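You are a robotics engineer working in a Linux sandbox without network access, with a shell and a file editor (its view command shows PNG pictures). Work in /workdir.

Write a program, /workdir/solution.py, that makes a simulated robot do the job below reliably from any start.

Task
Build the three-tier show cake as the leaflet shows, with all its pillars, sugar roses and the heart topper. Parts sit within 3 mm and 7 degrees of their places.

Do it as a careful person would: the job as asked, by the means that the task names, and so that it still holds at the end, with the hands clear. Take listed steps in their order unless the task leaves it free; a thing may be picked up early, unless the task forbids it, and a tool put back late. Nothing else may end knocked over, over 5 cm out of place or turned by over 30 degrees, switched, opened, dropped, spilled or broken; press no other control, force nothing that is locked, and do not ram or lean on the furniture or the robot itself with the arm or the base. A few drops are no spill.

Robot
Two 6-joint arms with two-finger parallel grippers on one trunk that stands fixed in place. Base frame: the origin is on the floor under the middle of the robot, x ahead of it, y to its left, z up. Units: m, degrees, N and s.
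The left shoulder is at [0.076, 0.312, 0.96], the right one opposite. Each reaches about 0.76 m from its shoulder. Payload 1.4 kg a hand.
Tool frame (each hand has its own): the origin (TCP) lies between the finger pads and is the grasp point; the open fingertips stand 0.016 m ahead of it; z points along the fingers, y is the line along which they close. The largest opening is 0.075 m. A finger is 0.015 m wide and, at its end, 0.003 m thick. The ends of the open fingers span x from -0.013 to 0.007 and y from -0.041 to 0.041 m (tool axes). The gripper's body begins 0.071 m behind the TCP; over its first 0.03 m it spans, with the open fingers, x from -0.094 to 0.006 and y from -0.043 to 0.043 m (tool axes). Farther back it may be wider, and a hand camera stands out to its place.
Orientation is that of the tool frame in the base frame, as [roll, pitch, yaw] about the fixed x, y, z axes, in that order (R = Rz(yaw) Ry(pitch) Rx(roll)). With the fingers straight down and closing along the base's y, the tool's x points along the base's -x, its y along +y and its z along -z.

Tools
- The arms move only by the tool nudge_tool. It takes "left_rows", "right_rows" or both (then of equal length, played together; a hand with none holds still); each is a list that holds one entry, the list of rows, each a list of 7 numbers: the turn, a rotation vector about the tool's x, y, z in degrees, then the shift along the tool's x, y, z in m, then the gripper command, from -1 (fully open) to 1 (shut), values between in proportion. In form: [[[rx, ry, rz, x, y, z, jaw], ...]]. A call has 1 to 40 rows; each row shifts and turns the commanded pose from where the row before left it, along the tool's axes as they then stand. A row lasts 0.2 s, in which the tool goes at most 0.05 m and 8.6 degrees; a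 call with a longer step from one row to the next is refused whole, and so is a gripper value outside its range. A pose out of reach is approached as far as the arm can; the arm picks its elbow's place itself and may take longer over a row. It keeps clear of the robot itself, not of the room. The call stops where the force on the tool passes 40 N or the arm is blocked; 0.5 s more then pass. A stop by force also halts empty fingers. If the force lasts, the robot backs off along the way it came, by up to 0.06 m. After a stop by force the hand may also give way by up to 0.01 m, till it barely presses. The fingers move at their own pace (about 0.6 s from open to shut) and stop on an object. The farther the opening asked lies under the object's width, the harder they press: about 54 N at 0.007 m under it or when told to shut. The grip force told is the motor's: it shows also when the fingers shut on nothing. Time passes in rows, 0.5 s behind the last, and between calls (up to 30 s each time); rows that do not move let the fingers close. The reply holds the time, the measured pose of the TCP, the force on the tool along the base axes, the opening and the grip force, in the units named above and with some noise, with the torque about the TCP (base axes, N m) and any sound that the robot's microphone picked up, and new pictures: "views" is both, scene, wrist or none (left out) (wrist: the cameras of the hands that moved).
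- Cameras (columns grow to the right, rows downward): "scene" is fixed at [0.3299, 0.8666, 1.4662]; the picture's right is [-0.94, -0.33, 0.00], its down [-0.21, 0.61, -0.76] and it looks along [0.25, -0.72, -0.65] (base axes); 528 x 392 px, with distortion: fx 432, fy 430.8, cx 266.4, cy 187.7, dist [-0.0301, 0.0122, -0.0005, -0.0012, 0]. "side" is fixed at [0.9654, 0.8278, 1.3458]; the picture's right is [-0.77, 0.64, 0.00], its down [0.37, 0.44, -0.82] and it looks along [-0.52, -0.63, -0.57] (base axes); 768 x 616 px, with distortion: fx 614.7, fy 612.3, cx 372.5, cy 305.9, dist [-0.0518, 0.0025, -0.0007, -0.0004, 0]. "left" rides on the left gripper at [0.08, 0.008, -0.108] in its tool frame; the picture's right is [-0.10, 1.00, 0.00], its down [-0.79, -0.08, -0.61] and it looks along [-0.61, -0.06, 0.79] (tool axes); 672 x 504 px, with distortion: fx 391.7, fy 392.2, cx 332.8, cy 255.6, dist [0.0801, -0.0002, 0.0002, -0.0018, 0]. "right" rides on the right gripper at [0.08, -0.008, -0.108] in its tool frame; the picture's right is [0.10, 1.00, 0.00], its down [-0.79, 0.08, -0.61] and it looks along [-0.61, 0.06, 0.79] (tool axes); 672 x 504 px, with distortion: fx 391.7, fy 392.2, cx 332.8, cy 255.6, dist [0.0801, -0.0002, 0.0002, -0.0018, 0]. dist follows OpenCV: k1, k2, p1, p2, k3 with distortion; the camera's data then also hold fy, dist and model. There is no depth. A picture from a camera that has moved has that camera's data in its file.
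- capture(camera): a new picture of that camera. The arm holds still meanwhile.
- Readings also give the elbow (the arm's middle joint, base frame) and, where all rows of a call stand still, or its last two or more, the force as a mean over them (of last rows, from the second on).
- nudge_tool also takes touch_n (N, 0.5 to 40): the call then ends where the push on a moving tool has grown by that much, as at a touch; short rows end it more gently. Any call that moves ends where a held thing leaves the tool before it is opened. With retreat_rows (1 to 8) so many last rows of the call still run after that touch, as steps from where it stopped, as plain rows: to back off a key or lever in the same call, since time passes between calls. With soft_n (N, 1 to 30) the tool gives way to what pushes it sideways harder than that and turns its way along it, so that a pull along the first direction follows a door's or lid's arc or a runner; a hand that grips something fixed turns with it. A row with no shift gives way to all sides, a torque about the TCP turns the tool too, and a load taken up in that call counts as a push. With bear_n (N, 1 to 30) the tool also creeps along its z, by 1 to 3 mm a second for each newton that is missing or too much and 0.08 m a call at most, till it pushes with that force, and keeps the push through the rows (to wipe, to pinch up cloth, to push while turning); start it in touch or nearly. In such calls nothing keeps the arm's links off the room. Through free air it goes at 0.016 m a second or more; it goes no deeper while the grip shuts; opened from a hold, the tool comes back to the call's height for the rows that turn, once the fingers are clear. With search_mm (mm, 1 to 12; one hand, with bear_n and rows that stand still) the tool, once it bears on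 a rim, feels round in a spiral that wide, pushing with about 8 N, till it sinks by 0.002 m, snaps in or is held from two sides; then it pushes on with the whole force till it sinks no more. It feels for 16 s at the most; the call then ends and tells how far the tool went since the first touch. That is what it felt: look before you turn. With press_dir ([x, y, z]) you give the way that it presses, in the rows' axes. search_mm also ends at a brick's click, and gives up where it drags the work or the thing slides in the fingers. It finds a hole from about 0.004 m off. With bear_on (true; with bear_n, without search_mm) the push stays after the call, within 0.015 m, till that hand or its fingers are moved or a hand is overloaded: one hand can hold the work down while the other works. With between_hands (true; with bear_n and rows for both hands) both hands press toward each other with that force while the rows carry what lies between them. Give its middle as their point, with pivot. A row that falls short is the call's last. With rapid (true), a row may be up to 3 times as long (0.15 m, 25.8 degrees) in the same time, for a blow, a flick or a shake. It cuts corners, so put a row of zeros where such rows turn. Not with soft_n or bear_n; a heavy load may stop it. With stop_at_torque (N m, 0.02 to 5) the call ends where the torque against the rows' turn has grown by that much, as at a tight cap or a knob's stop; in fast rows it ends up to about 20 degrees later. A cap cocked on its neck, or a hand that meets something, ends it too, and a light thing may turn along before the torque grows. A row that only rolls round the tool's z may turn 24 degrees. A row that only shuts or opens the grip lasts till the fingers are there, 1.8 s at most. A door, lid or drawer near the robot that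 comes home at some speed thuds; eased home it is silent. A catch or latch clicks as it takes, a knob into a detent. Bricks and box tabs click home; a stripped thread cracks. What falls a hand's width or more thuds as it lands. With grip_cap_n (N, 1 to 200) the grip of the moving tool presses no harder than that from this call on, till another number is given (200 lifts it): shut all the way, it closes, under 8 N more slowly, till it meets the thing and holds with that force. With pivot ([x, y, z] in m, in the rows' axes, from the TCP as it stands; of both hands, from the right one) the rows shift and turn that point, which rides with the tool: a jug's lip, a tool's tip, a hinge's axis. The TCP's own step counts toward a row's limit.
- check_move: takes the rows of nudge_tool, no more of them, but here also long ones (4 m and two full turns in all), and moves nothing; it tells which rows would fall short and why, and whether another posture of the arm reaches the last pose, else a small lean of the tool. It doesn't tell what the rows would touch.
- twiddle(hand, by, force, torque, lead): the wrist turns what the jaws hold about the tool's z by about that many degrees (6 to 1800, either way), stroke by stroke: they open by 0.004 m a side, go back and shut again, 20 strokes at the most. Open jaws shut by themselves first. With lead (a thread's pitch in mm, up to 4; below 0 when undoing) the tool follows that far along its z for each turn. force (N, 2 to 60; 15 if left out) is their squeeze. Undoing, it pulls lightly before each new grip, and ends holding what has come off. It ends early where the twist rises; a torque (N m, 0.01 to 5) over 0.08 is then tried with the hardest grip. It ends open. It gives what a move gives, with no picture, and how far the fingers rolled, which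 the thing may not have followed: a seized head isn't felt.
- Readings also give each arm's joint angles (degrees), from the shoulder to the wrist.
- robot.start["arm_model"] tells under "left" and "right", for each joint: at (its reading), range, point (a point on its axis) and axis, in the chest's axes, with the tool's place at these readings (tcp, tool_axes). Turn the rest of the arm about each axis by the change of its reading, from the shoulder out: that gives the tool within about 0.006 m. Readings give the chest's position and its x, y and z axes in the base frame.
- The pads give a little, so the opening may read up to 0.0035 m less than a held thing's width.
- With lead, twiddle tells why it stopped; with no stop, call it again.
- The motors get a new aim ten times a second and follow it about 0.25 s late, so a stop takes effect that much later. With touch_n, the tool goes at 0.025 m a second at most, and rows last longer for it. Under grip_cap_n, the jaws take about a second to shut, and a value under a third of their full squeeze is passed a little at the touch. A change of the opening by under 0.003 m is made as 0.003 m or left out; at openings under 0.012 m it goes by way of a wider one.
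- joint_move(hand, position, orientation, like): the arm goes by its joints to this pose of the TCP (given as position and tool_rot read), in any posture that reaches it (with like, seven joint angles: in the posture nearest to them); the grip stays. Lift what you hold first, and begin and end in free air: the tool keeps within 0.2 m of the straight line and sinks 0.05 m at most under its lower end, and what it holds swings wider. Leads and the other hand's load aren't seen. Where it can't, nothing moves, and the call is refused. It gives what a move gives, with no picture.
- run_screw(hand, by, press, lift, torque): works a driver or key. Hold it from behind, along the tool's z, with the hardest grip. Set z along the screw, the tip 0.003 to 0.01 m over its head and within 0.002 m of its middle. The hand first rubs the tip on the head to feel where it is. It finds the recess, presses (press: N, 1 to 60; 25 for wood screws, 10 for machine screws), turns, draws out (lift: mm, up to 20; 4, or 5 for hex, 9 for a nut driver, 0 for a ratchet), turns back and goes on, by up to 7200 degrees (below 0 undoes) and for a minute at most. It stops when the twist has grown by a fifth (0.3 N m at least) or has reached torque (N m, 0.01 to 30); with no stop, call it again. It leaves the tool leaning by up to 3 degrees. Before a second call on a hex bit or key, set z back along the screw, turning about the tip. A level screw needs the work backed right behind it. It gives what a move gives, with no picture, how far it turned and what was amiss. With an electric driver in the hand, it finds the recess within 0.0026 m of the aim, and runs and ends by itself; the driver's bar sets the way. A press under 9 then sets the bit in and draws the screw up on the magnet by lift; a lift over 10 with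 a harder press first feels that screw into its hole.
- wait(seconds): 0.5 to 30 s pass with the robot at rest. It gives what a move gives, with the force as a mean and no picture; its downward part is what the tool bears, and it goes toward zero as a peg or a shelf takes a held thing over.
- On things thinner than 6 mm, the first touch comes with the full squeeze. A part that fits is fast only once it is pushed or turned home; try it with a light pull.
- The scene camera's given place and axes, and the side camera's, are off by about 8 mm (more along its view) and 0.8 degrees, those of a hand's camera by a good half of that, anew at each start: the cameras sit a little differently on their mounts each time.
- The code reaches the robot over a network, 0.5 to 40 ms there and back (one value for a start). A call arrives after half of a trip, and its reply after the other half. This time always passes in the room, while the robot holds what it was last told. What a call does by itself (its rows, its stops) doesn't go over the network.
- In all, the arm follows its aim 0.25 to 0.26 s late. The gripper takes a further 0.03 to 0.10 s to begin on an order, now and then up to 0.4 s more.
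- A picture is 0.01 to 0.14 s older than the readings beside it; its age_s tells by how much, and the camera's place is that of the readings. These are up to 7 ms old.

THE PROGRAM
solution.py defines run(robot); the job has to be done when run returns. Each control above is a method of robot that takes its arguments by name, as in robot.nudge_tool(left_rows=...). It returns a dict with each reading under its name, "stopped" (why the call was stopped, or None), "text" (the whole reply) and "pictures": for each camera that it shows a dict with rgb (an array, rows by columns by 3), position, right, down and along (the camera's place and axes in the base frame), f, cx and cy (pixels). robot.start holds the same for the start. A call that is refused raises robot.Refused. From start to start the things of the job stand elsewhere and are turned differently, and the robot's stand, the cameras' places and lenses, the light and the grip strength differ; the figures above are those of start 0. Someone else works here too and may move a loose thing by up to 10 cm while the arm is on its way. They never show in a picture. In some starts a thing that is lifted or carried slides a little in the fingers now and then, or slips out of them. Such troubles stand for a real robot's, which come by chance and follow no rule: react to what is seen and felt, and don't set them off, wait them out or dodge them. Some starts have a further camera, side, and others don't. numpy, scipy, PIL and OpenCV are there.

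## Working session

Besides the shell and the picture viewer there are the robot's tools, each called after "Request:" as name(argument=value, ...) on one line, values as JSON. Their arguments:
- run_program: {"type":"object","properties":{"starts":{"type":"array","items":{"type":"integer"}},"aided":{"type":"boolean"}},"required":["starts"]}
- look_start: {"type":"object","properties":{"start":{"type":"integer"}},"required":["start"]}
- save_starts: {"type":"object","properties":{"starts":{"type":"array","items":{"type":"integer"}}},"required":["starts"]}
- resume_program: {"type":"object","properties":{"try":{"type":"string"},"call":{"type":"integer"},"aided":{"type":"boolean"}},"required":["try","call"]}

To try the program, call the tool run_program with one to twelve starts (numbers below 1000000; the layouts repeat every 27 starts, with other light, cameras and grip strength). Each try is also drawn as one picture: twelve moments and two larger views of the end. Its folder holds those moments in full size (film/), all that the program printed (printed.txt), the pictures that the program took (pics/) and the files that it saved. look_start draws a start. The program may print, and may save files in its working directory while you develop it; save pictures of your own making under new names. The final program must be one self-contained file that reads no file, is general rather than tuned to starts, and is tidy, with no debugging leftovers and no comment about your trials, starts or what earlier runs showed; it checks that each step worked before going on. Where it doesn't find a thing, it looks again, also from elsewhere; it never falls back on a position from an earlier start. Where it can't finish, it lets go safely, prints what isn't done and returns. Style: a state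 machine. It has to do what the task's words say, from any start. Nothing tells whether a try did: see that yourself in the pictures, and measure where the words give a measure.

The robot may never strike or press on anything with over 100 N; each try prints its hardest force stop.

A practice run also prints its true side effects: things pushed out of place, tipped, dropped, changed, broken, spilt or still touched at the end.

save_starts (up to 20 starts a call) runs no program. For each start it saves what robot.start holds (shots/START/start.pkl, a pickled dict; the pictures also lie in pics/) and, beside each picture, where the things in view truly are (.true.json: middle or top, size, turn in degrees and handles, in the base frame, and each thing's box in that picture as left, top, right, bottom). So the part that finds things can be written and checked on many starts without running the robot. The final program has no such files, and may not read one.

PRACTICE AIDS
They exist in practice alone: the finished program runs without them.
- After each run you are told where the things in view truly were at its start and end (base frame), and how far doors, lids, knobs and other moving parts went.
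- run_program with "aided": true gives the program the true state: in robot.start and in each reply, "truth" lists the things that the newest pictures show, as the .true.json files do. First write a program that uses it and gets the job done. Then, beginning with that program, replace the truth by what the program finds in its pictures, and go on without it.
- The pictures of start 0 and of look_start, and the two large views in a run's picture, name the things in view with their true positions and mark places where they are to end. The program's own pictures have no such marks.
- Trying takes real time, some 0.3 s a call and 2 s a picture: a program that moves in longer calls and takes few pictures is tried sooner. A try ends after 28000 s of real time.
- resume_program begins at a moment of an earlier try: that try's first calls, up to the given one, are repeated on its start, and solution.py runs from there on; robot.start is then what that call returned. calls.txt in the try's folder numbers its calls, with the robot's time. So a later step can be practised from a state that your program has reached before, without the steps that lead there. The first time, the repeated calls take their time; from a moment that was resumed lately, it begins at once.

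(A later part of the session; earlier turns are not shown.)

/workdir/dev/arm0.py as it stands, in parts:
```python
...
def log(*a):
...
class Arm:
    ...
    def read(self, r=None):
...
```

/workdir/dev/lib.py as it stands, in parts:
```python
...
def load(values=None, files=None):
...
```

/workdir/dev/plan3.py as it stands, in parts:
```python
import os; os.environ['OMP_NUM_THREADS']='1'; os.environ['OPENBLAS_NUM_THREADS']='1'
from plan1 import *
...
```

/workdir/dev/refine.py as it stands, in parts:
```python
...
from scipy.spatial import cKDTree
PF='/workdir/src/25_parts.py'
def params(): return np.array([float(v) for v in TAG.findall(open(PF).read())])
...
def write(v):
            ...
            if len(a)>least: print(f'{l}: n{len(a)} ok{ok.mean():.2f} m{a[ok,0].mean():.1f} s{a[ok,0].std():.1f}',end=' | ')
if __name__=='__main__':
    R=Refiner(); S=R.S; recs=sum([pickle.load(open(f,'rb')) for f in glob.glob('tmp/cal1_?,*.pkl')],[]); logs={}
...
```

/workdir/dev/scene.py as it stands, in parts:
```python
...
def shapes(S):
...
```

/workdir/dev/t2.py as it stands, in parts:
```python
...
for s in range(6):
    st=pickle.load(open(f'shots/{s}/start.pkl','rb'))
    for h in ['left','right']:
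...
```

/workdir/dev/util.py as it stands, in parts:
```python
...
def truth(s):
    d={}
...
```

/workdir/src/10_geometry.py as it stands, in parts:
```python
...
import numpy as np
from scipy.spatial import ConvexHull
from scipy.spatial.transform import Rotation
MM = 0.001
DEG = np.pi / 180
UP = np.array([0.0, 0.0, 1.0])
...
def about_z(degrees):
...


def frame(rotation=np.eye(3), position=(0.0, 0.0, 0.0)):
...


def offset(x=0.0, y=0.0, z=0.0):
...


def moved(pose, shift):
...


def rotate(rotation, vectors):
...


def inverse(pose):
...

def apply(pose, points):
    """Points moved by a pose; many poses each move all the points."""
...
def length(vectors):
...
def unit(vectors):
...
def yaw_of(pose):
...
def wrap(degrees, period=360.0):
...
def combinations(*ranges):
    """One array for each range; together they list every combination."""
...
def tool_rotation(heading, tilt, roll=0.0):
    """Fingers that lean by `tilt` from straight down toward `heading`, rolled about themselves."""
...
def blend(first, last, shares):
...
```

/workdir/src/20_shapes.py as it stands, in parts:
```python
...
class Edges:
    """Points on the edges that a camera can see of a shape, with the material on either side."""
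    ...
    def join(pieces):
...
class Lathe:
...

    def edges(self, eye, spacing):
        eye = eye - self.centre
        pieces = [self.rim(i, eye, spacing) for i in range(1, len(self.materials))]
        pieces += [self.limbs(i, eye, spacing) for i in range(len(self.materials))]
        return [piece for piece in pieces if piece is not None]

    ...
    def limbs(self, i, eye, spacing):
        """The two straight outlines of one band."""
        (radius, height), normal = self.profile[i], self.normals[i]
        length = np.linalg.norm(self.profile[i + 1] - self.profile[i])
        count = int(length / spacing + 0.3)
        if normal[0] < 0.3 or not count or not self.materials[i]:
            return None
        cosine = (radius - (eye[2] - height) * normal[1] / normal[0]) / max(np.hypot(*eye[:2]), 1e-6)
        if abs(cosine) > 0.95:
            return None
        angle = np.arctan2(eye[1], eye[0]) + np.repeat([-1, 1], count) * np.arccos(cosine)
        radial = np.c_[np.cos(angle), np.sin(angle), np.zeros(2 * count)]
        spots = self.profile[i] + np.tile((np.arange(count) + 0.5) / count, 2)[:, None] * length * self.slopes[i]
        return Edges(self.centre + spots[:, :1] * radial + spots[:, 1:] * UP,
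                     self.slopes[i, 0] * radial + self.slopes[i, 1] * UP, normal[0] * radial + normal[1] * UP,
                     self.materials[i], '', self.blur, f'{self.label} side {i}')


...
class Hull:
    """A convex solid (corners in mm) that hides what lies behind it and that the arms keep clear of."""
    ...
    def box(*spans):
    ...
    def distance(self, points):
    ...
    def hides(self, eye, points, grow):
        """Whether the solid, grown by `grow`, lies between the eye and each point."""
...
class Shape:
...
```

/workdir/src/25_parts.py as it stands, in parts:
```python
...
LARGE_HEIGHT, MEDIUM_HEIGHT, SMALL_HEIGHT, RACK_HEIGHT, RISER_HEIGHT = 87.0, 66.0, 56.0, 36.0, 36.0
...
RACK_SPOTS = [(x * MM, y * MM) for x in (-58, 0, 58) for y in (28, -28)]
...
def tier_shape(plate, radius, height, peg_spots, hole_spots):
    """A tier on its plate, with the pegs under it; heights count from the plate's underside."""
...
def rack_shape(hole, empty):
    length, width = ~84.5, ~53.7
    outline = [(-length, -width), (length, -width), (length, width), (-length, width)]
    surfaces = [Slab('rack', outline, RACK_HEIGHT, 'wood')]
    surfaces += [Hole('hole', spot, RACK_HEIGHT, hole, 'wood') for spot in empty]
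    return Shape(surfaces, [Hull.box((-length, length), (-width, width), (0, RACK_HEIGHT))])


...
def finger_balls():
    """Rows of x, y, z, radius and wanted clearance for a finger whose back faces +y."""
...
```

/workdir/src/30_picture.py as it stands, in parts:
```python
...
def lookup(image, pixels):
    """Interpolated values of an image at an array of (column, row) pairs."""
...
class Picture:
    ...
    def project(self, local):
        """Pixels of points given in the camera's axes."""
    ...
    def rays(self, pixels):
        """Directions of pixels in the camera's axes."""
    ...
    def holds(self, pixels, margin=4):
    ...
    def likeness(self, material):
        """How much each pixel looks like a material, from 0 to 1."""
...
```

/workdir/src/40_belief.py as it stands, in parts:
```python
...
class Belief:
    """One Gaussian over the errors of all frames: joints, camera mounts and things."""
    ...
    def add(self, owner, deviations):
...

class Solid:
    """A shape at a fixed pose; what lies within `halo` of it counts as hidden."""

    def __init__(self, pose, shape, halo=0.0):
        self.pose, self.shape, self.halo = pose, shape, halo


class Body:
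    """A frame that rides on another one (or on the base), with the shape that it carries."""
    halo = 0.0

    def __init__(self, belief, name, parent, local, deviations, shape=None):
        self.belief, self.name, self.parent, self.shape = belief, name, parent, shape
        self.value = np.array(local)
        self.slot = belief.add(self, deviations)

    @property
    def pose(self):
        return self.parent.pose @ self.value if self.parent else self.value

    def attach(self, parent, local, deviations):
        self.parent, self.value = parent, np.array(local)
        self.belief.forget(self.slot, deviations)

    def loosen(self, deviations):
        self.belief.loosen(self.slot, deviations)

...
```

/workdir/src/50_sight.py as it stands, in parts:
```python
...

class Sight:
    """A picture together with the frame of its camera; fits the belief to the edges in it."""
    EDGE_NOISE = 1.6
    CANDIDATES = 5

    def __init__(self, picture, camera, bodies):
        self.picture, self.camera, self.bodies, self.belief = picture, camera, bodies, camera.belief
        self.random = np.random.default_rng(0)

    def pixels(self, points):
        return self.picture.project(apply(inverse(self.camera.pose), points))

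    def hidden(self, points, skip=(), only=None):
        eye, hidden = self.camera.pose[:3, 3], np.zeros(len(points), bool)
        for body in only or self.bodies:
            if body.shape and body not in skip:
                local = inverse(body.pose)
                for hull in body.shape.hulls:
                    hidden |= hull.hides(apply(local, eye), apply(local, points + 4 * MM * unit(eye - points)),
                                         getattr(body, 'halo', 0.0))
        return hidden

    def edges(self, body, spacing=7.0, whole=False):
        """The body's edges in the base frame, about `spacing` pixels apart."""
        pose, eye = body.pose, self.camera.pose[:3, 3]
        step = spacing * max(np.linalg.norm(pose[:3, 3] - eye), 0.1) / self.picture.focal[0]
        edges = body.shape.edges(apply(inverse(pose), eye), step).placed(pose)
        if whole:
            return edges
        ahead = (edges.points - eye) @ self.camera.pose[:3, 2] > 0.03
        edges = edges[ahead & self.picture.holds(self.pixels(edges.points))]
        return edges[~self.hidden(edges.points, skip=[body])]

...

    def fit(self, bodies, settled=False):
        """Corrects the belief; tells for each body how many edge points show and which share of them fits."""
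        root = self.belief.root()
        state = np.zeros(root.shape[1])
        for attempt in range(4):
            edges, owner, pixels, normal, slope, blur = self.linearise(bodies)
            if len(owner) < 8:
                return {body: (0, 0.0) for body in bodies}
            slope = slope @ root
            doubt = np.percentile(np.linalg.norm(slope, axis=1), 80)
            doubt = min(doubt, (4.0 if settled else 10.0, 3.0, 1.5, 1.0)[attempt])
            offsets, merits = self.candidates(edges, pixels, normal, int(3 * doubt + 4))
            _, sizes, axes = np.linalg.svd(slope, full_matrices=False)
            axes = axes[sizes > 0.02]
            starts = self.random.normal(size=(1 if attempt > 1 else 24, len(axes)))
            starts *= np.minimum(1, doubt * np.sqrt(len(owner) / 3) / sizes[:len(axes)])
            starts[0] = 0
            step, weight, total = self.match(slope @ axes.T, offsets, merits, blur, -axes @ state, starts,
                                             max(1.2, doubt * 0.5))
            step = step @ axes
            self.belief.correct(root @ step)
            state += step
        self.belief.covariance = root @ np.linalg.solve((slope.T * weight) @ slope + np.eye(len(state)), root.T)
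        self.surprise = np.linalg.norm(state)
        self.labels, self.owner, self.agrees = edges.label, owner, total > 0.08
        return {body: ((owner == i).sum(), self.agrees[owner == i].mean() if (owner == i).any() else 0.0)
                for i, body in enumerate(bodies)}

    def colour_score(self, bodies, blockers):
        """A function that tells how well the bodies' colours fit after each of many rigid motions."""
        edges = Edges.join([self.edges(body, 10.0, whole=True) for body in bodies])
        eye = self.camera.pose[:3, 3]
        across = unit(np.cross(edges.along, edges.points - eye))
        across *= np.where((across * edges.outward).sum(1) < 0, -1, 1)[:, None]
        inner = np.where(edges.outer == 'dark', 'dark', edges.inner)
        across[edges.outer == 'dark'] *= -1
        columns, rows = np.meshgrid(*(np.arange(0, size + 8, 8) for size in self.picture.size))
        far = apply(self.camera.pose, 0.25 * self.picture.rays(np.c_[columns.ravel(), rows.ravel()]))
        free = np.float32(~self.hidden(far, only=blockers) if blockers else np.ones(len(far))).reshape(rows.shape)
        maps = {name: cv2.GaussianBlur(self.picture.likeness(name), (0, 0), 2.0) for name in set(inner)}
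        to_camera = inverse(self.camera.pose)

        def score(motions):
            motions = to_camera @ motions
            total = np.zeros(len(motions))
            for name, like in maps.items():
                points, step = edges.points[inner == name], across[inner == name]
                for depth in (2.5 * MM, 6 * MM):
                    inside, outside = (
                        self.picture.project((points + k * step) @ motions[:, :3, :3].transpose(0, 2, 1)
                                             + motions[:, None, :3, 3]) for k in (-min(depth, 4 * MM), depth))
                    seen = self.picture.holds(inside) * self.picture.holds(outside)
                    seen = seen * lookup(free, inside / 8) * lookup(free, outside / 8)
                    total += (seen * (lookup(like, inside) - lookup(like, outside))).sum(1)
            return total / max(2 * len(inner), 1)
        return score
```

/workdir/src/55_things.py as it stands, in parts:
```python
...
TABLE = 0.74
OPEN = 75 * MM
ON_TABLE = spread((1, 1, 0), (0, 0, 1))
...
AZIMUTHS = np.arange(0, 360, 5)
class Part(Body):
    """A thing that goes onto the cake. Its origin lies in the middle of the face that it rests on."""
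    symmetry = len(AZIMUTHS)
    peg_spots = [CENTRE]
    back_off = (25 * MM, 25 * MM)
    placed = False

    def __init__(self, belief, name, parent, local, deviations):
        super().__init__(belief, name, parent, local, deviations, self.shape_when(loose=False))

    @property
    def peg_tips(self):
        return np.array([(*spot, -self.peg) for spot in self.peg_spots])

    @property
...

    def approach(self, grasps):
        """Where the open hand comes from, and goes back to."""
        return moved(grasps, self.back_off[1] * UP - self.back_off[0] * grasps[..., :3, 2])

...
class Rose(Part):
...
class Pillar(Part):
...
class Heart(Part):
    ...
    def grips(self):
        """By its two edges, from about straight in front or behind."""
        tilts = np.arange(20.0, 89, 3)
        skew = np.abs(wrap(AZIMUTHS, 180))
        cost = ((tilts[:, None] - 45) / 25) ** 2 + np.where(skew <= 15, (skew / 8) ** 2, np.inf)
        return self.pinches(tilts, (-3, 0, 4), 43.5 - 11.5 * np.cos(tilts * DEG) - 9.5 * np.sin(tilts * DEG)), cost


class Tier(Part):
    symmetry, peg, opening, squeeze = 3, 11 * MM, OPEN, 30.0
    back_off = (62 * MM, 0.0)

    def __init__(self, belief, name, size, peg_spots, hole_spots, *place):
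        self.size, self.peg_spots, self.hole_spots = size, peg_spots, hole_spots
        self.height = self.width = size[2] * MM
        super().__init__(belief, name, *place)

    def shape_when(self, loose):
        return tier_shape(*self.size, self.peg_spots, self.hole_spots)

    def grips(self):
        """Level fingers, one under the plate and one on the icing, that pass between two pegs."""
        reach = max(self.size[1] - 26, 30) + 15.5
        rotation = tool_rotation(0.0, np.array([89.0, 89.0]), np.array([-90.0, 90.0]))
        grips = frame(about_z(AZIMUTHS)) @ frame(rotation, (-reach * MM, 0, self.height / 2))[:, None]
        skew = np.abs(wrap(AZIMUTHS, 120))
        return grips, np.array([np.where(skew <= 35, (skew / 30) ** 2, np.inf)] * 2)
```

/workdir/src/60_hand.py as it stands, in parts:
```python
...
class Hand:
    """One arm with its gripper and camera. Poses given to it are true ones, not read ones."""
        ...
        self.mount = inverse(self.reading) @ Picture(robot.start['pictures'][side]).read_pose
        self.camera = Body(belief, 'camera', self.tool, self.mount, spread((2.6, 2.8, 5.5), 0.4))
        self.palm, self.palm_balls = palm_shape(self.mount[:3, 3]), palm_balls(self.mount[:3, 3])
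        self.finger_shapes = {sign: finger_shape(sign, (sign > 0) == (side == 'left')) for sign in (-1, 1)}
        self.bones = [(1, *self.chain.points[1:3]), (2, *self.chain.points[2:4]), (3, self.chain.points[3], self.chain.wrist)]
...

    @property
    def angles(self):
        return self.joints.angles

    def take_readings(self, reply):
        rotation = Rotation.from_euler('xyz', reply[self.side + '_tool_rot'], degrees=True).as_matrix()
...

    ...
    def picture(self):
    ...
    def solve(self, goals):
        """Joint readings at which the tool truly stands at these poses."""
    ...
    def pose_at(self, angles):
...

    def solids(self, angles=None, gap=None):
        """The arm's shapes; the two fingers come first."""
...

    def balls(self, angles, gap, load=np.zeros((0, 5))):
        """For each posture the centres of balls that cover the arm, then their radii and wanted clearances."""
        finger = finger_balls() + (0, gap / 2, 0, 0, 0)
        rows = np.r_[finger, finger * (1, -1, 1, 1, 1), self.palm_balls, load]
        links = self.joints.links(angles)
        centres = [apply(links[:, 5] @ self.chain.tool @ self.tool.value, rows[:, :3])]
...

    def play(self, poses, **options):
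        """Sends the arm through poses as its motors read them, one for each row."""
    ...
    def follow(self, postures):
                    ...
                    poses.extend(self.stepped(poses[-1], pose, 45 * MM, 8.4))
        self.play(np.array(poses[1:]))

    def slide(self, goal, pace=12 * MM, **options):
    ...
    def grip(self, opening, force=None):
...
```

```bash
cd /workdir
python3 - <<'E'
p='src/40_belief.py'; s=open(p).read()
a=s.index('class Solid:'); b=s.index('    def attach(')
s=s[:a]+'''class Solid:
    """A shape that rides on a frame (or on the base); what lies within `halo` of it counts as hidden."""

    def __init__(self, parent, local, shape, halo=0.0):
        self.parent, self.value, self.shape, self.halo = parent, np.array(local), shape, halo

    @property
    def pose(self):
        return self.parent.pose @ self.value if self.parent else self.value

    def slope(self):
        return self.parent.slope()

    def rides_on(self, other):
        return self is other or isinstance(self.parent, Solid) and self.parent.rides_on(other)


class Body(Solid):
    """A solid, or a bare frame, whose place on its parent is in doubt."""

    def __init__(self, belief, name, parent, local, deviations, shape=None):
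        super().__init__(parent, local, shape)
        self.belief, self.name = belief, name
        self.slot = belief.add(self, deviations)

'''+s[b:]
open(p,'w').write(s)

p='src/50_sight.py'; s=open(p).read()
s=s.replace("""        self.random = np.random.default_rng(0)
""","""        self.random = np.random.default_rng(0)
        self.outline_only = False
""")
s=s.replace("""                    hidden |= hull.hides(apply(local, eye), apply(local, points + 4 * MM * unit(eye - points)),
                                         getattr(body, 'halo', 0.0))
""","""                    hidden |= hull.hides(apply(local, eye), apply(local, points + 4 * MM * unit(eye - points)), body.halo)
""")
a=s.index('    def hidden('); b=s.index('    def edges(')
s=s[:a]+s[b:]
s=s.replace('''class Sight:''','''def hidden(eye, points, solids):
    """Whether any of the solids lies between the eye and each point."""
    covered, points = np.zeros(len(points), bool), points + 4 * MM * unit(eye - points)
    for solid in solids:
        back = inverse(solid.pose)
        local_eye, local_points = apply(back, eye), apply(back, points)
        for hull in solid.shape.hulls:
            covered |= hull.hides(local_eye, local_points, solid.halo)
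    return covered


class Sight:''')
s=s.replace("""        if whole:
            return edges
""","""        if self.outline_only:
            edges = edges[~(np.char.startswith(edges.label, 'hole') | np.char.startswith(edges.label, 'peg'))]
        if whole:
            return edges
""")
s=s.replace("edges[~self.hidden(edges.points, skip=[body])]","edges[~hidden(eye, edges.points, [solid for solid in self.solids if solid is not body])]")
s=s.replace("""    def __init__(self, picture, camera, bodies):
        self.picture, self.camera, self.bodies, self.belief = picture, camera, bodies, camera.belief""","""    def __init__(self, picture, camera, solids):
        self.picture, self.camera, self.solids, self.belief = picture, camera, solids, camera.belief""")
a=s.index('    def colour_score(')
s=s[:a]+'''    def colour_score(self, bodies, depth=6 * MM, features=''):
        """A function that tells how well the bodies' colours fit after each of many rigid motions."""
        edges = Edges.join([self.edges(body, 6.0 if features else 12.0, whole=True) for body in bodies])
        edges = edges[np.char.startswith(edges.label, features)]
        eye, to_camera = self.camera.pose[:3, 3], inverse(self.camera.pose)
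        across = unit(np.cross(edges.along, edges.points - eye))
        across *= np.where(((across * edges.outward).sum(1) < 0) != (edges.outer == 'dark'), -1, 1)[:, None]
        inner = np.where(edges.outer == 'dark', 'dark', edges.inner)
        columns, rows = np.meshgrid(*(np.arange(0, size + 8, 8) for size in self.picture.size))
        far = apply(self.camera.pose, 0.2 * self.picture.rays(np.c_[columns.ravel(), rows.ravel()]))
        blockers = [solid for solid in self.solids if solid.halo]
        free = np.float32(~hidden(eye, far, blockers)).reshape(rows.shape)
        maps = {name: cv2.GaussianBlur(self.picture.likeness(name), (0, 0), depth / (3 * MM)) for name in set(inner)}

        def score(motions):
            if len(motions) > 1000:
                return np.r_[score(motions[:1000]), score(motions[1000:])]
            motions, total = to_camera @ motions, np.zeros(len(motions))
            for name, like in maps.items():
                points, step = edges.points[inner == name], across[inner == name]
                for reach in (0.4 * depth, depth):
                    inside, outside = (self.picture.project(apply(motions, points + k * step))
                                       for k in (-min(reach, 0.7 * depth), reach))
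                    seen = self.picture.holds(inside) * self.picture.holds(outside)
                    seen = seen * lookup(free, inside / 8) * lookup(free, outside / 8)
                    total += (seen * (lookup(like, inside) - lookup(like, outside))).sum(1)
            return total / max(2 * len(inner), 1)
        return score
'''
s=s.replace('''    def fit(self, bodies, settled=False):
        """Corrects the belief; tells for each body how many edge points show and which share of them fits."""''','''    def fit(self, bodies):
        """Corrects the belief; tells which share of the bodies' edge points fits, or None if too few are in view."""''')
s=s.replace("""            if len(owner) < 8:
                return {body: (0, 0.0) for body in bodies}""","""            if len(owner) < 12:
                return None""")
s=s.replace("(4.0 if settled else 10.0, 3.0, 1.5, 1.0)","(12.0, 3.0, 1.5, 1.0)")
a=s.index("        self.surprise ="); b=s.index("    def colour_score(")
s=s[:a]+"""        self.shares = {body: (total[owner == i] > 0.08).sum() / max((owner == i).sum(), 1) for i, body in enumerate(bodies)}
        return (total > 0.08).mean()

"""+s[b:]
open(p,'w').write(s)

p='src/55_things.py'; s=open(p).read()
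a=s.index('class Tier(Part):')
s=s[:a]+'''class Tier(Part):
    symmetry, peg, opening, squeeze = 3, 11 * MM, OPEN, 40.0
    back_off = (42 * MM, 0.0)

    def __init__(self, belief, name, size, peg_spots, hole_spots, *place):
        self.size, self.peg_spots, self.hole_spots = size, peg_spots, hole_spots
        self.height = self.width = size[2] * MM
        super().__init__(belief, name, *place)

    def shape_when(self, loose):
        return tier_shape(*self.size, self.peg_spots, self.hole_spots)

    def grips(self):
        """Aslant, with one finger on the upper edge of the icing and one under the rim of the plate."""
        plate, radius, height = self.size
        tilts, rolls = combinations(np.arange(56, 80, 3), (-90, 90))
        rotation = tool_rotation(0.0, tilts, rolls)
        middle = np.array([-(plate + radius - 2) / 2, 0, height / 2]) * MM
        grips = frame(about_z(AZIMUTHS)) @ frame(rotation, middle + rotate(rotation, np.array([4, 0, 2]) * MM))[:, None]
        beside_peg = np.abs(wrap(AZIMUTHS, 120)) > 40
        return grips, ((tilts[:, None] - 70) / 8) ** 2 + 0.5 * beside_peg


class Rack(Body):
    def __init__(self, belief, name, hole):
        super().__init__(belief, name, None, offset(z=TABLE), ON_TABLE, rack_shape(hole, []))
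        self.hole = hole
        self.seats = [Seat(name, self, spot, RACK_HEIGHT) for spot in RACK_SPOTS]

    def show_empty_holes(self):
        self.shape = rack_shape(self.hole, [seat.value[:2, 3] for seat in self.seats if not seat.part])


class Seat(Solid):
    """Where a part rests on another thing, and the part that rests there."""

    def __init__(self, name, support, spot, height):
        super().__init__(support, offset(*spot, height * MM), None)
        self.name, self.part = name, None
'''
s=s.replace("    placed = False\n","    seat = None\n")
s=s.replace("np.where(skew <= 15, (skew / 8) ** 2, np.inf)","np.where(skew <= 5, (skew / 5) ** 2, np.inf)")
open(p,'w').write(s)

p='src/25_parts.py'; s=open(p).read()
s=s.replace("""    length, width = ~84.5, ~53.7
    outline = [(-length, -width), (length, -width), (length, width), (-length, width)]""","""    x, y = ~84.5, ~53.7
    outline = [(-x, -y), (x, -y), (x, y), (-x, y)]""").replace("Hull.box((-length, length), (-width, width), (0, RACK_HEIGHT))","Hull.box((-x, x), (-y, y), (0, RACK_HEIGHT))")
open(p,'w').write(s)
p='src/20_shapes.py'; s=open(p).read()
s=s.replace("""        length = np.linalg.norm(self.profile[i + 1] - self.profile[i])
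        count = int(length / spacing + 0.3)""","""        width = length(self.profile[i + 1] - self.profile[i])
        count = int(width / spacing + 0.3)""").replace("[:, None] * length * self.slopes[i]","[:, None] * width * self.slopes[i]")
open(p,'w').write(s)

p='src/60_hand.py'; s=open(p).read()
a=s.index('    def solids('); b=s.index('    def balls(')
s=s[:a]+'''    def solids(self, angles=None):
        """The arm's shapes, now or in another posture; the two fingers come first."""
        tool = self.tool if angles is None else Solid(None, self.pose_at(angles), None)
        links = self.joints.links(self.angles if angles is None else angles)
        return ([Solid(tool, offset(y=sign * self.gap / 2), shape, 1.5 * MM) for sign, shape in self.finger_shapes.items()]
                + [Solid(tool, np.eye(4), self.palm, 3 * MM)]
                + [Solid(None, links[bone[0]], shape, 5 * MM) for bone, shape in zip(self.bones, self.bone_shapes)])

'''+s[b:]
s=s.replace("""        self.play(np.array(poses[1:]))
""","""        self.play(np.array(poses[1:] + poses[-1:]))
""")
s=s.replace('''    def balls(self, angles, gap, load=np.zeros((0, 5))):
        """For each posture the centres of balls that cover the arm, then their radii and wanted clearances."""
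        finger = finger_balls() + (0, gap / 2, 0, 0, 0)
        rows = np.r_[finger, finger * (1, -1, 1, 1, 1), self.palm_balls, load]
''','''    def balls(self, angles, gap):
        """For each posture the centres of balls that cover the arm and its load, their radii and wanted clearances."""
        finger = finger_balls() + (0, gap / 2, 0, 0, 0)
        rows = np.r_[finger, finger * (1, -1, 1, 1, 1), self.palm_balls]
        if self.load:
            points = apply(self.load.value, self.load.corners)
            rows = np.r_[rows, np.c_[points, np.tile((0, 3 * MM), (len(points), 1))]]
''')
open(p,'w').write(s)
p='src/55_things.py'; s=open(p).read()
a=s.index('    @property\n    def balls'); b=s.index('    def approach(')
s=s[:a]+'''    @property
    def corners(self):
        return np.concatenate([hull.corners for hull in self.shape.hulls] + [self.peg_tips])

'''+s[b:]
open(p,'w').write(s)
p='src/10_geometry.py'; s=open(p).read()
s=s.replace("from scipy.spatial import ConvexHull","from scipy.sparse.csgraph import dijkstra\nfrom scipy.spatial import ConvexHull")
open(p,'w').write(s)
E
cat > src/70_plan.py <<'E'


# ---------------------------------------------------------------- planning

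def fixture(*boxes):
    return Solid(None, np.eye(4), Shape([], [Hull.box(*spans) for spans in boxes]))


TABLE_TOP = fixture(((400, 1500), (-1000, 1000), (0, TABLE / MM)))
TRUNK = fixture(((-150, 150), (-450, 450), (0, 865)), ((-100, 60), (-60, 60), (0, 1600)))
BOUNDS = fixture(((800, 1500), (-1000, 1000), (0, 1600)), ((-300, 1500), (680, 1000), (0, 1600)),
                 ((-300, 1500), (-1000, -680), (0, 1600)))
ROOM = [TABLE_TOP, TRUNK, BOUNDS]
HOVER = 18 * MM


def clearance(hand, angles, gap, obstacles, margin=0.0):
    """For each posture the arm's least clearance, as a multiple of the wanted one (3 at the most)."""
    centres, radii, needs = hand.balls(np.atleast_2d(angles), gap)
    ratio = np.full(centres.shape[:2], 3.0)
    for solid in obstacles:
        local = apply(inverse(solid.pose), centres)
        wanted = np.maximum(needs, margin) + 8 * solid.halo
        for hull in solid.shape.hulls:
            rows, balls = np.nonzero(length(local - hull.middle) < hull.radius + radii + 3 * wanted)
            room = hull.distance(local[rows, balls]) - radii[balls]
            ratio[rows, balls] = np.minimum(ratio[rows, balls], room / wanted[balls])
    return ratio.min(1)


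def strain(hand, poses, gap, obstacles, margin=0.0):
    """What it costs the arm to stand at each pose: much near a joint's end or an obstacle."""
    angles = hand.solve(poses.reshape(-1, 4, 4))
    leeway = hand.chain.leeway(angles)
    cost, within = np.full(len(angles), np.inf), leeway > 5
    if within.any():
        room = clearance(hand, angles[within], gap, obstacles, margin)
        cost[within] = (np.where(room > 0.5, np.maximum(1.6 - room, 0) ** 2 * 4, np.inf)
                        + 3 * np.maximum(1 - leeway[within] / 30, 0) ** 2)
    return cost.reshape(poses.shape[:-2])


def handling_cost(hand, part, pose, cost, obstacles):
    """Adds what it costs to come to each grip of a part at this pose with open fingers, and to lift it."""
    grasps = pose @ part.grips()[0]
    cost, approach = cost.copy(), part.approach(grasps)
    stages = ((grasps, part.opening), (approach, part.opening), (moved(grasps, (part.peg + HOVER) * UP), part.width),
              (moved(grasps, (approach - grasps)[..., :3, 3] / 2), part.opening))
    for poses, gap in stages:
        possible = np.isfinite(cost)
        cost[possible] += strain(hand, poses[possible], gap, obstacles) / 2
    return cost


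def by_turn(taking, setting):
    """Costs of a transfer for each turn of the part on its new seat, each kind of grip and each side."""
    return np.array([taking + np.roll(setting, -turns, 1) for turns in range(len(AZIMUTHS))])


class Transfer:
    """The cheapest way for a hand to take a part and set it on a seat; `onward` prices each turn that it may have there."""

    def __init__(self, hand, part, seat, taking, setting, onward):
        total = by_turn(taking, setting) + onward[:, None, None]
        turns, style, side = np.unravel_index(np.argmin(total), total.shape)
        self.hand, self.part, self.seat = hand, part, seat
        self.cost, self.grip, self.yaw = total[turns, style, side], part.grips()[0][style, side], AZIMUTHS[turns]

    def rest(self, height=0.0):
        """The part's pose on the seat, or at a height over it."""
        return self.seat.pose @ frame(about_z(self.yaw), height * UP)

    def carried(self, height):
        """The tool's pose with the held part at a height over the seat."""
        return self.rest(height) @ inverse(self.part.value)


def plan_transfer(hands, part, seat, spare_seats, obstacles):
    """The first leg of the cheapest way to the seat: straight there, or to a spare seat for a new grip."""
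    grip_cost = part.grips()[1]
    free = np.zeros_like(grip_cost)
    fitting = np.where(AZIMUTHS % (360 / part.symmetry) == 0, 0, np.inf)
    taking = {hand: handling_cost(hand, part, part.pose, grip_cost, obstacles) for hand in hands}
    setting = {hand: handling_cost(hand, part, seat.pose, np.where(np.isfinite(grip_cost), 0, np.inf), obstacles)
               for hand in hands}
    plans = [Transfer(hand, part, seat, taking[hand], setting[hand], fitting) for hand in hands]
    if min(plan.cost for plan in plans) > 8:
        rest = {hand: (by_turn(grip_cost, setting[hand]) + fitting[:, None, None]).min(0) for hand in hands}
        for spare in spare_seats:
            there = {hand: handling_cost(hand, part, spare.pose, free, obstacles) for hand in hands}
            onward = np.min([by_turn(rest[hand], there[hand]).min((1, 2)) for hand in hands], 0) + 8
            plans += [Transfer(hand, part, spare, taking[hand], there[hand], onward) for hand in hands]
    return min(plans, key=lambda plan: plan.cost)


def plan_view(hand, targets, elevations, distance, obstacles, blockers, other_eye=None):
    """A posture from which the hand's camera sees the targets, across the line of sight of `other_eye`; or None."""
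    aim = targets.mean(0)
    azimuth, elevation, scale, side, dip = combinations(range(-120, 121, 10), elevations, (0.85, 1, 1.2, 1.45),
                                                        (-18, 0, 18), (17, 27))
    rotation = tool_rotation(azimuth + side, 90 - elevation - dip)
    eyes = aim - (distance * scale)[:, None] * tool_rotation(azimuth, 90 - elevation)[:, :, 2]
    poses = frame(rotation, eyes - rotate(rotation, hand.camera.value[:3, 3]))
    cost = (strain(hand, poses, OPEN, obstacles, 15 * MM) + 6 * np.log(scale) ** 2 + (side / 30) ** 2
            + np.abs(elevation - elevations[0]) / 20)
    if other_eye is not None:
        cost += 4 * (unit(eyes - aim) @ unit(other_eye - aim)) ** 2
    angles = hand.solve(poses)
    cost += 0.5 * np.nan_to_num(length(angles - hand.angles))
    best, least = None, np.inf
    for i in np.argsort(cost)[:250]:
        if cost[i] >= least:
            break
        total = cost[i] + 8 * hidden(eyes[i], targets, blockers).mean()
        if total < least:
            best, least = angles[i], total
    return best


def plan_route(hand, goal, obstacles):
    """Postures to pass through on the way to the goal, clear of the obstacles; or None."""
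    margin, gap = 18 * MM, max(hand.gap, hand.opening)
    ends = hand.pose_at(np.array([hand.angles, goal]))
    end_room = 0.85 * clearance(hand, np.array([hand.angles, goal]), gap, obstacles, margin) - 0.1
    poses = blend(*ends, np.array([0, 0.5, 1]))
    inward = unit((hand.chain.points[0] - poses[:, :3, 3]) * (1, 1, 0))
    vias = [moved(poses, back * inward + rise * UP) for back in (0, 0.06, 0.14) for rise in (0, 0.04, 0.1, 0.18)]
    vias = np.r_[hand.solve(np.concatenate(vias)), [hand.home, (hand.home + goal) / 2, (hand.home + hand.angles) / 2]]
    vias = vias[hand.chain.leeway(vias) > 4]
    nodes = np.r_[[hand.angles, goal], vias[clearance(hand, vias, gap, obstacles, margin) > 0.6]]

    def passable(first, last):
        angles = np.linspace(first, last, int(np.abs(last - first).max() / (1.5 * DEG)) + 2)
        tools = hand.pose_at(angles)
        if isinstance(hand.load, Tier) and (tools @ hand.load.value)[:, 2, 2].min() < np.cos(15 * DEG):
            return False
        wanted = (end_room + length(tools[:, None, :3, 3] - ends[:, :3, 3]) / (80 * MM)).min(1)
        return (clearance(hand, angles, gap, obstacles, margin) >= np.minimum(wanted, 1)).all()

    weights, checked = length(nodes[:, None] - nodes) + 0.15, set()
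    while True:
        previous = dijkstra(weights, indices=1, return_predecessors=True)[1]
        route = [0]
        while route[-1] > 1 or route == [0]:
            route.append(previous[route[-1]])
        if route[-1] < 0:
            return None
        for leg in zip(route, route[1:]):
            if leg not in checked and not passable(*nodes[list(leg)]):
                weights[leg] = weights[leg[::-1]] = np.inf
                break
            checked.add(leg)
        else:
            return list(nodes[route[1:]])
E
cat > dev/plan1.py <<'E'
import os; os.environ['OMP_NUM_THREADS']='1'; os.environ['OPENBLAS_NUM_THREADS']='1'
from scene import *
import time
S=load(); SH=shapes(S)
class Fake: pass
def setup(s,dx=0,dy=0):
    r=Fake(); r.start=pickle.load(open(f'shots/{s}/start.pkl','rb')); B=S.Belief(); H={h:S.Hand(r,B,h) for h in('left','right')}
    T=truth(s); fixed=[]; parts=[]
    if not any(t['name'].startswith('medium') for t in T) or not any(t['name'].startswith('small d') for t in T): return None
    for k,p in poses(S,T):
        a=(None,p,S.IN_HOLE)
        if k=='large': p=S.moved(p,(dx,dy,0))
        if k in('large','prack','frack','riser'): fixed.append(S.Body(B,k,None,p,S.IN_HOLE,SH[k]))
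        elif k in('pink','red','yellow'): parts.append(S.Rose(B,k,*a))
        elif k in('long','short'): parts.append(S.Pillar(B,k+' pillar',62 if k=='long' else 46,*a))
        elif k=='heart': parts.append(S.Heart(B,k,*a))
        elif k=='medium': parts.append(S.Tier(B,k,S.MEDIUM_SIZE,S.LONG_PILLAR_SPOTS,S.SHORT_PILLAR_SPOTS,*a))
        else: parts.append(S.Tier(B,k,S.SMALL_SIZE,S.SHORT_PILLAR_SPOTS,[],*a))
    return (H,fixed,parts) if len(parts)==14 else None
if __name__=='__main__':
  for s in range(int(sys.argv[1]),int(sys.argv[2])):
    x=setup(s) or (s+27<40 and setup(s+27))
    if not x: continue
    H,fixed,parts=x; L=[b for b in fixed if b.name=='large'][0]; F=[b for b in fixed if b.name=='frack'][0]; line=f'{s:2d} {L.pose[0,3]:.2f} {S.yaw_of(L.pose):3.0f}|'; t0=time.time()
    steps=[('red',(0,0),87)]+[('pink',p,87) for p in S.ROSE_SPOTS]+[('long',p,87) for p in S.LONG_PILLAR_SPOTS]+[('medium',(0,0),149),('yellow',(0,0),215)]+[('short',p,215) for p in S.SHORT_PILLAR_SPOTS]+[('small',(0,0),261),('heart',(0,0),317)]
    only=sys.argv[3].split(',') if len(sys.argv)>3 else None
    for k,spot,z in steps:
        seat=S.Seat(k,L,spot,z); C=[p for p in parts if p.name.startswith(k) and not p.seat]; p=C[0]
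        for leg in range(2*(not only or k in only)):
            spare=[S.Seat('spare',F,q,36) for q in S.RACK_SPOTS] if k=='heart' else []
            t=min([S.plan_transfer(H.values(),p,seat,spare,S.ROOM+fixed+[o for o in parts if o is not p]) for p in C],key=lambda t:t.cost); p=t.part
            tilt=np.degrees(np.arccos(-t.grip[2,2])); line+=f' {k[0]}{t.hand.side[0].upper()}{tilt:.0f}:{t.cost:.0f}'
            if t.seat is seat: break
            p.value=t.rest(); line+=f'>{spare.index(t.seat)}/{t.yaw}'
        p.value=seat.pose; p.seat=seat
    print(line,f'{time.time()-t0:.0f}s',flush=True)
E
(timeout 500 python3 dev/plan1.py 0 14 medium,small,heart > tmp/a.txt 2>&1 &  timeout 500 python3 dev/plan1.py 14 27 medium,small,heart > tmp/b.txt 2>&1; wait); cat tmp/a.txt tmp/b.txt
```

```text
 0 0.61  -4| mL71:0 sL71:0 hR44:9>0/0 hL65:1 6s
 1 0.60   1| mL65:1 sR71:1 hR44:9>0/0 hL68:1 7s
 2 0.57   1| mL71:0 sR68:0 hR44:8>0/0 hL62:0 6s
 3 0.61  -8| mL71:0 sR65:1 hR44:9>0/0 hL65:1 6s
 4 0.60  -1| mL68:1 sR68:1 hR44:9>0/0 hL68:1 6s
 5 0.58  -3| mL71:0 sL71:0 hR44:9>0/0 hL62:1 6s
 6 0.60   6| mL68:0 sR68:1 hR44:9>0/0 hL68:1 6s
 7 0.60   0| mL71:0 sR68:1 hR44:9>0/0 hL68:1 6s
 8 0.61   3| mL71:0 sR71:0 hR44:9>0/0 hL71:1 6s
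 9 0.59  -2| mL68:0 sR71:0 hR44:9>0/0 hL62:1 6s
10 0.54  -7| mL71:0 sR65:1 hR44:8>0/0 hL56:0 6s
11 0.60   6| mL71:0 sR71:0 hR44:9>0/0 hL68:1 6s
12 0.56   2| mL68:1 sR68:0 hL59:1 2s
13 0.56   0| mL68:0 sR71:0 hR44:8>0/0 hL62:0 6s
14 0.63  -1| mL68:0 sL71:0 hR44:9>0/0 hL71:1 7s
15 0.59  -6| mL68:0 sL71:0 hR44:9>0/0 hL62:1 6s
16 0.62   2| mL71:0 sR71:0 hR44:9>0/85 hL71:1 7s
17 0.58   3| mL68:0 sR68:0 hR44:9>0/0 hL65:1 6s
18 0.61   4| mL68:0 sR68:1 hR44:9>0/0 hL68:1 6s
19 0.59  -3| mL68:0 sR68:1 hR44:9>0/0 hL65:1 6s
20 0.53  -4| mL71:0 sR71:0 hR44:8>0/0 hL56:0 6s
21 0.58   5| mL68:0 sR68:0 hR44:9>0/0 hL68:1 6s
22 0.54  -5| mL71:1 sR65:0 hR44:8>0/0 hL59:0 6s
23 0.56  -6| mL71:0 sR68:0 hR44:8>0/0 hL59:0 6s
24 0.61   9| mL71:0 sR71:0 hR44:9>0/50 hR71:1 6s
25 0.55  -2| mL68:0 sR68:0 hR44:8>0/0 hL56:0 6s
26 0.61  -5| mL68:0 sR71:0 hR44:9>0/0 hL65:1 6s
```

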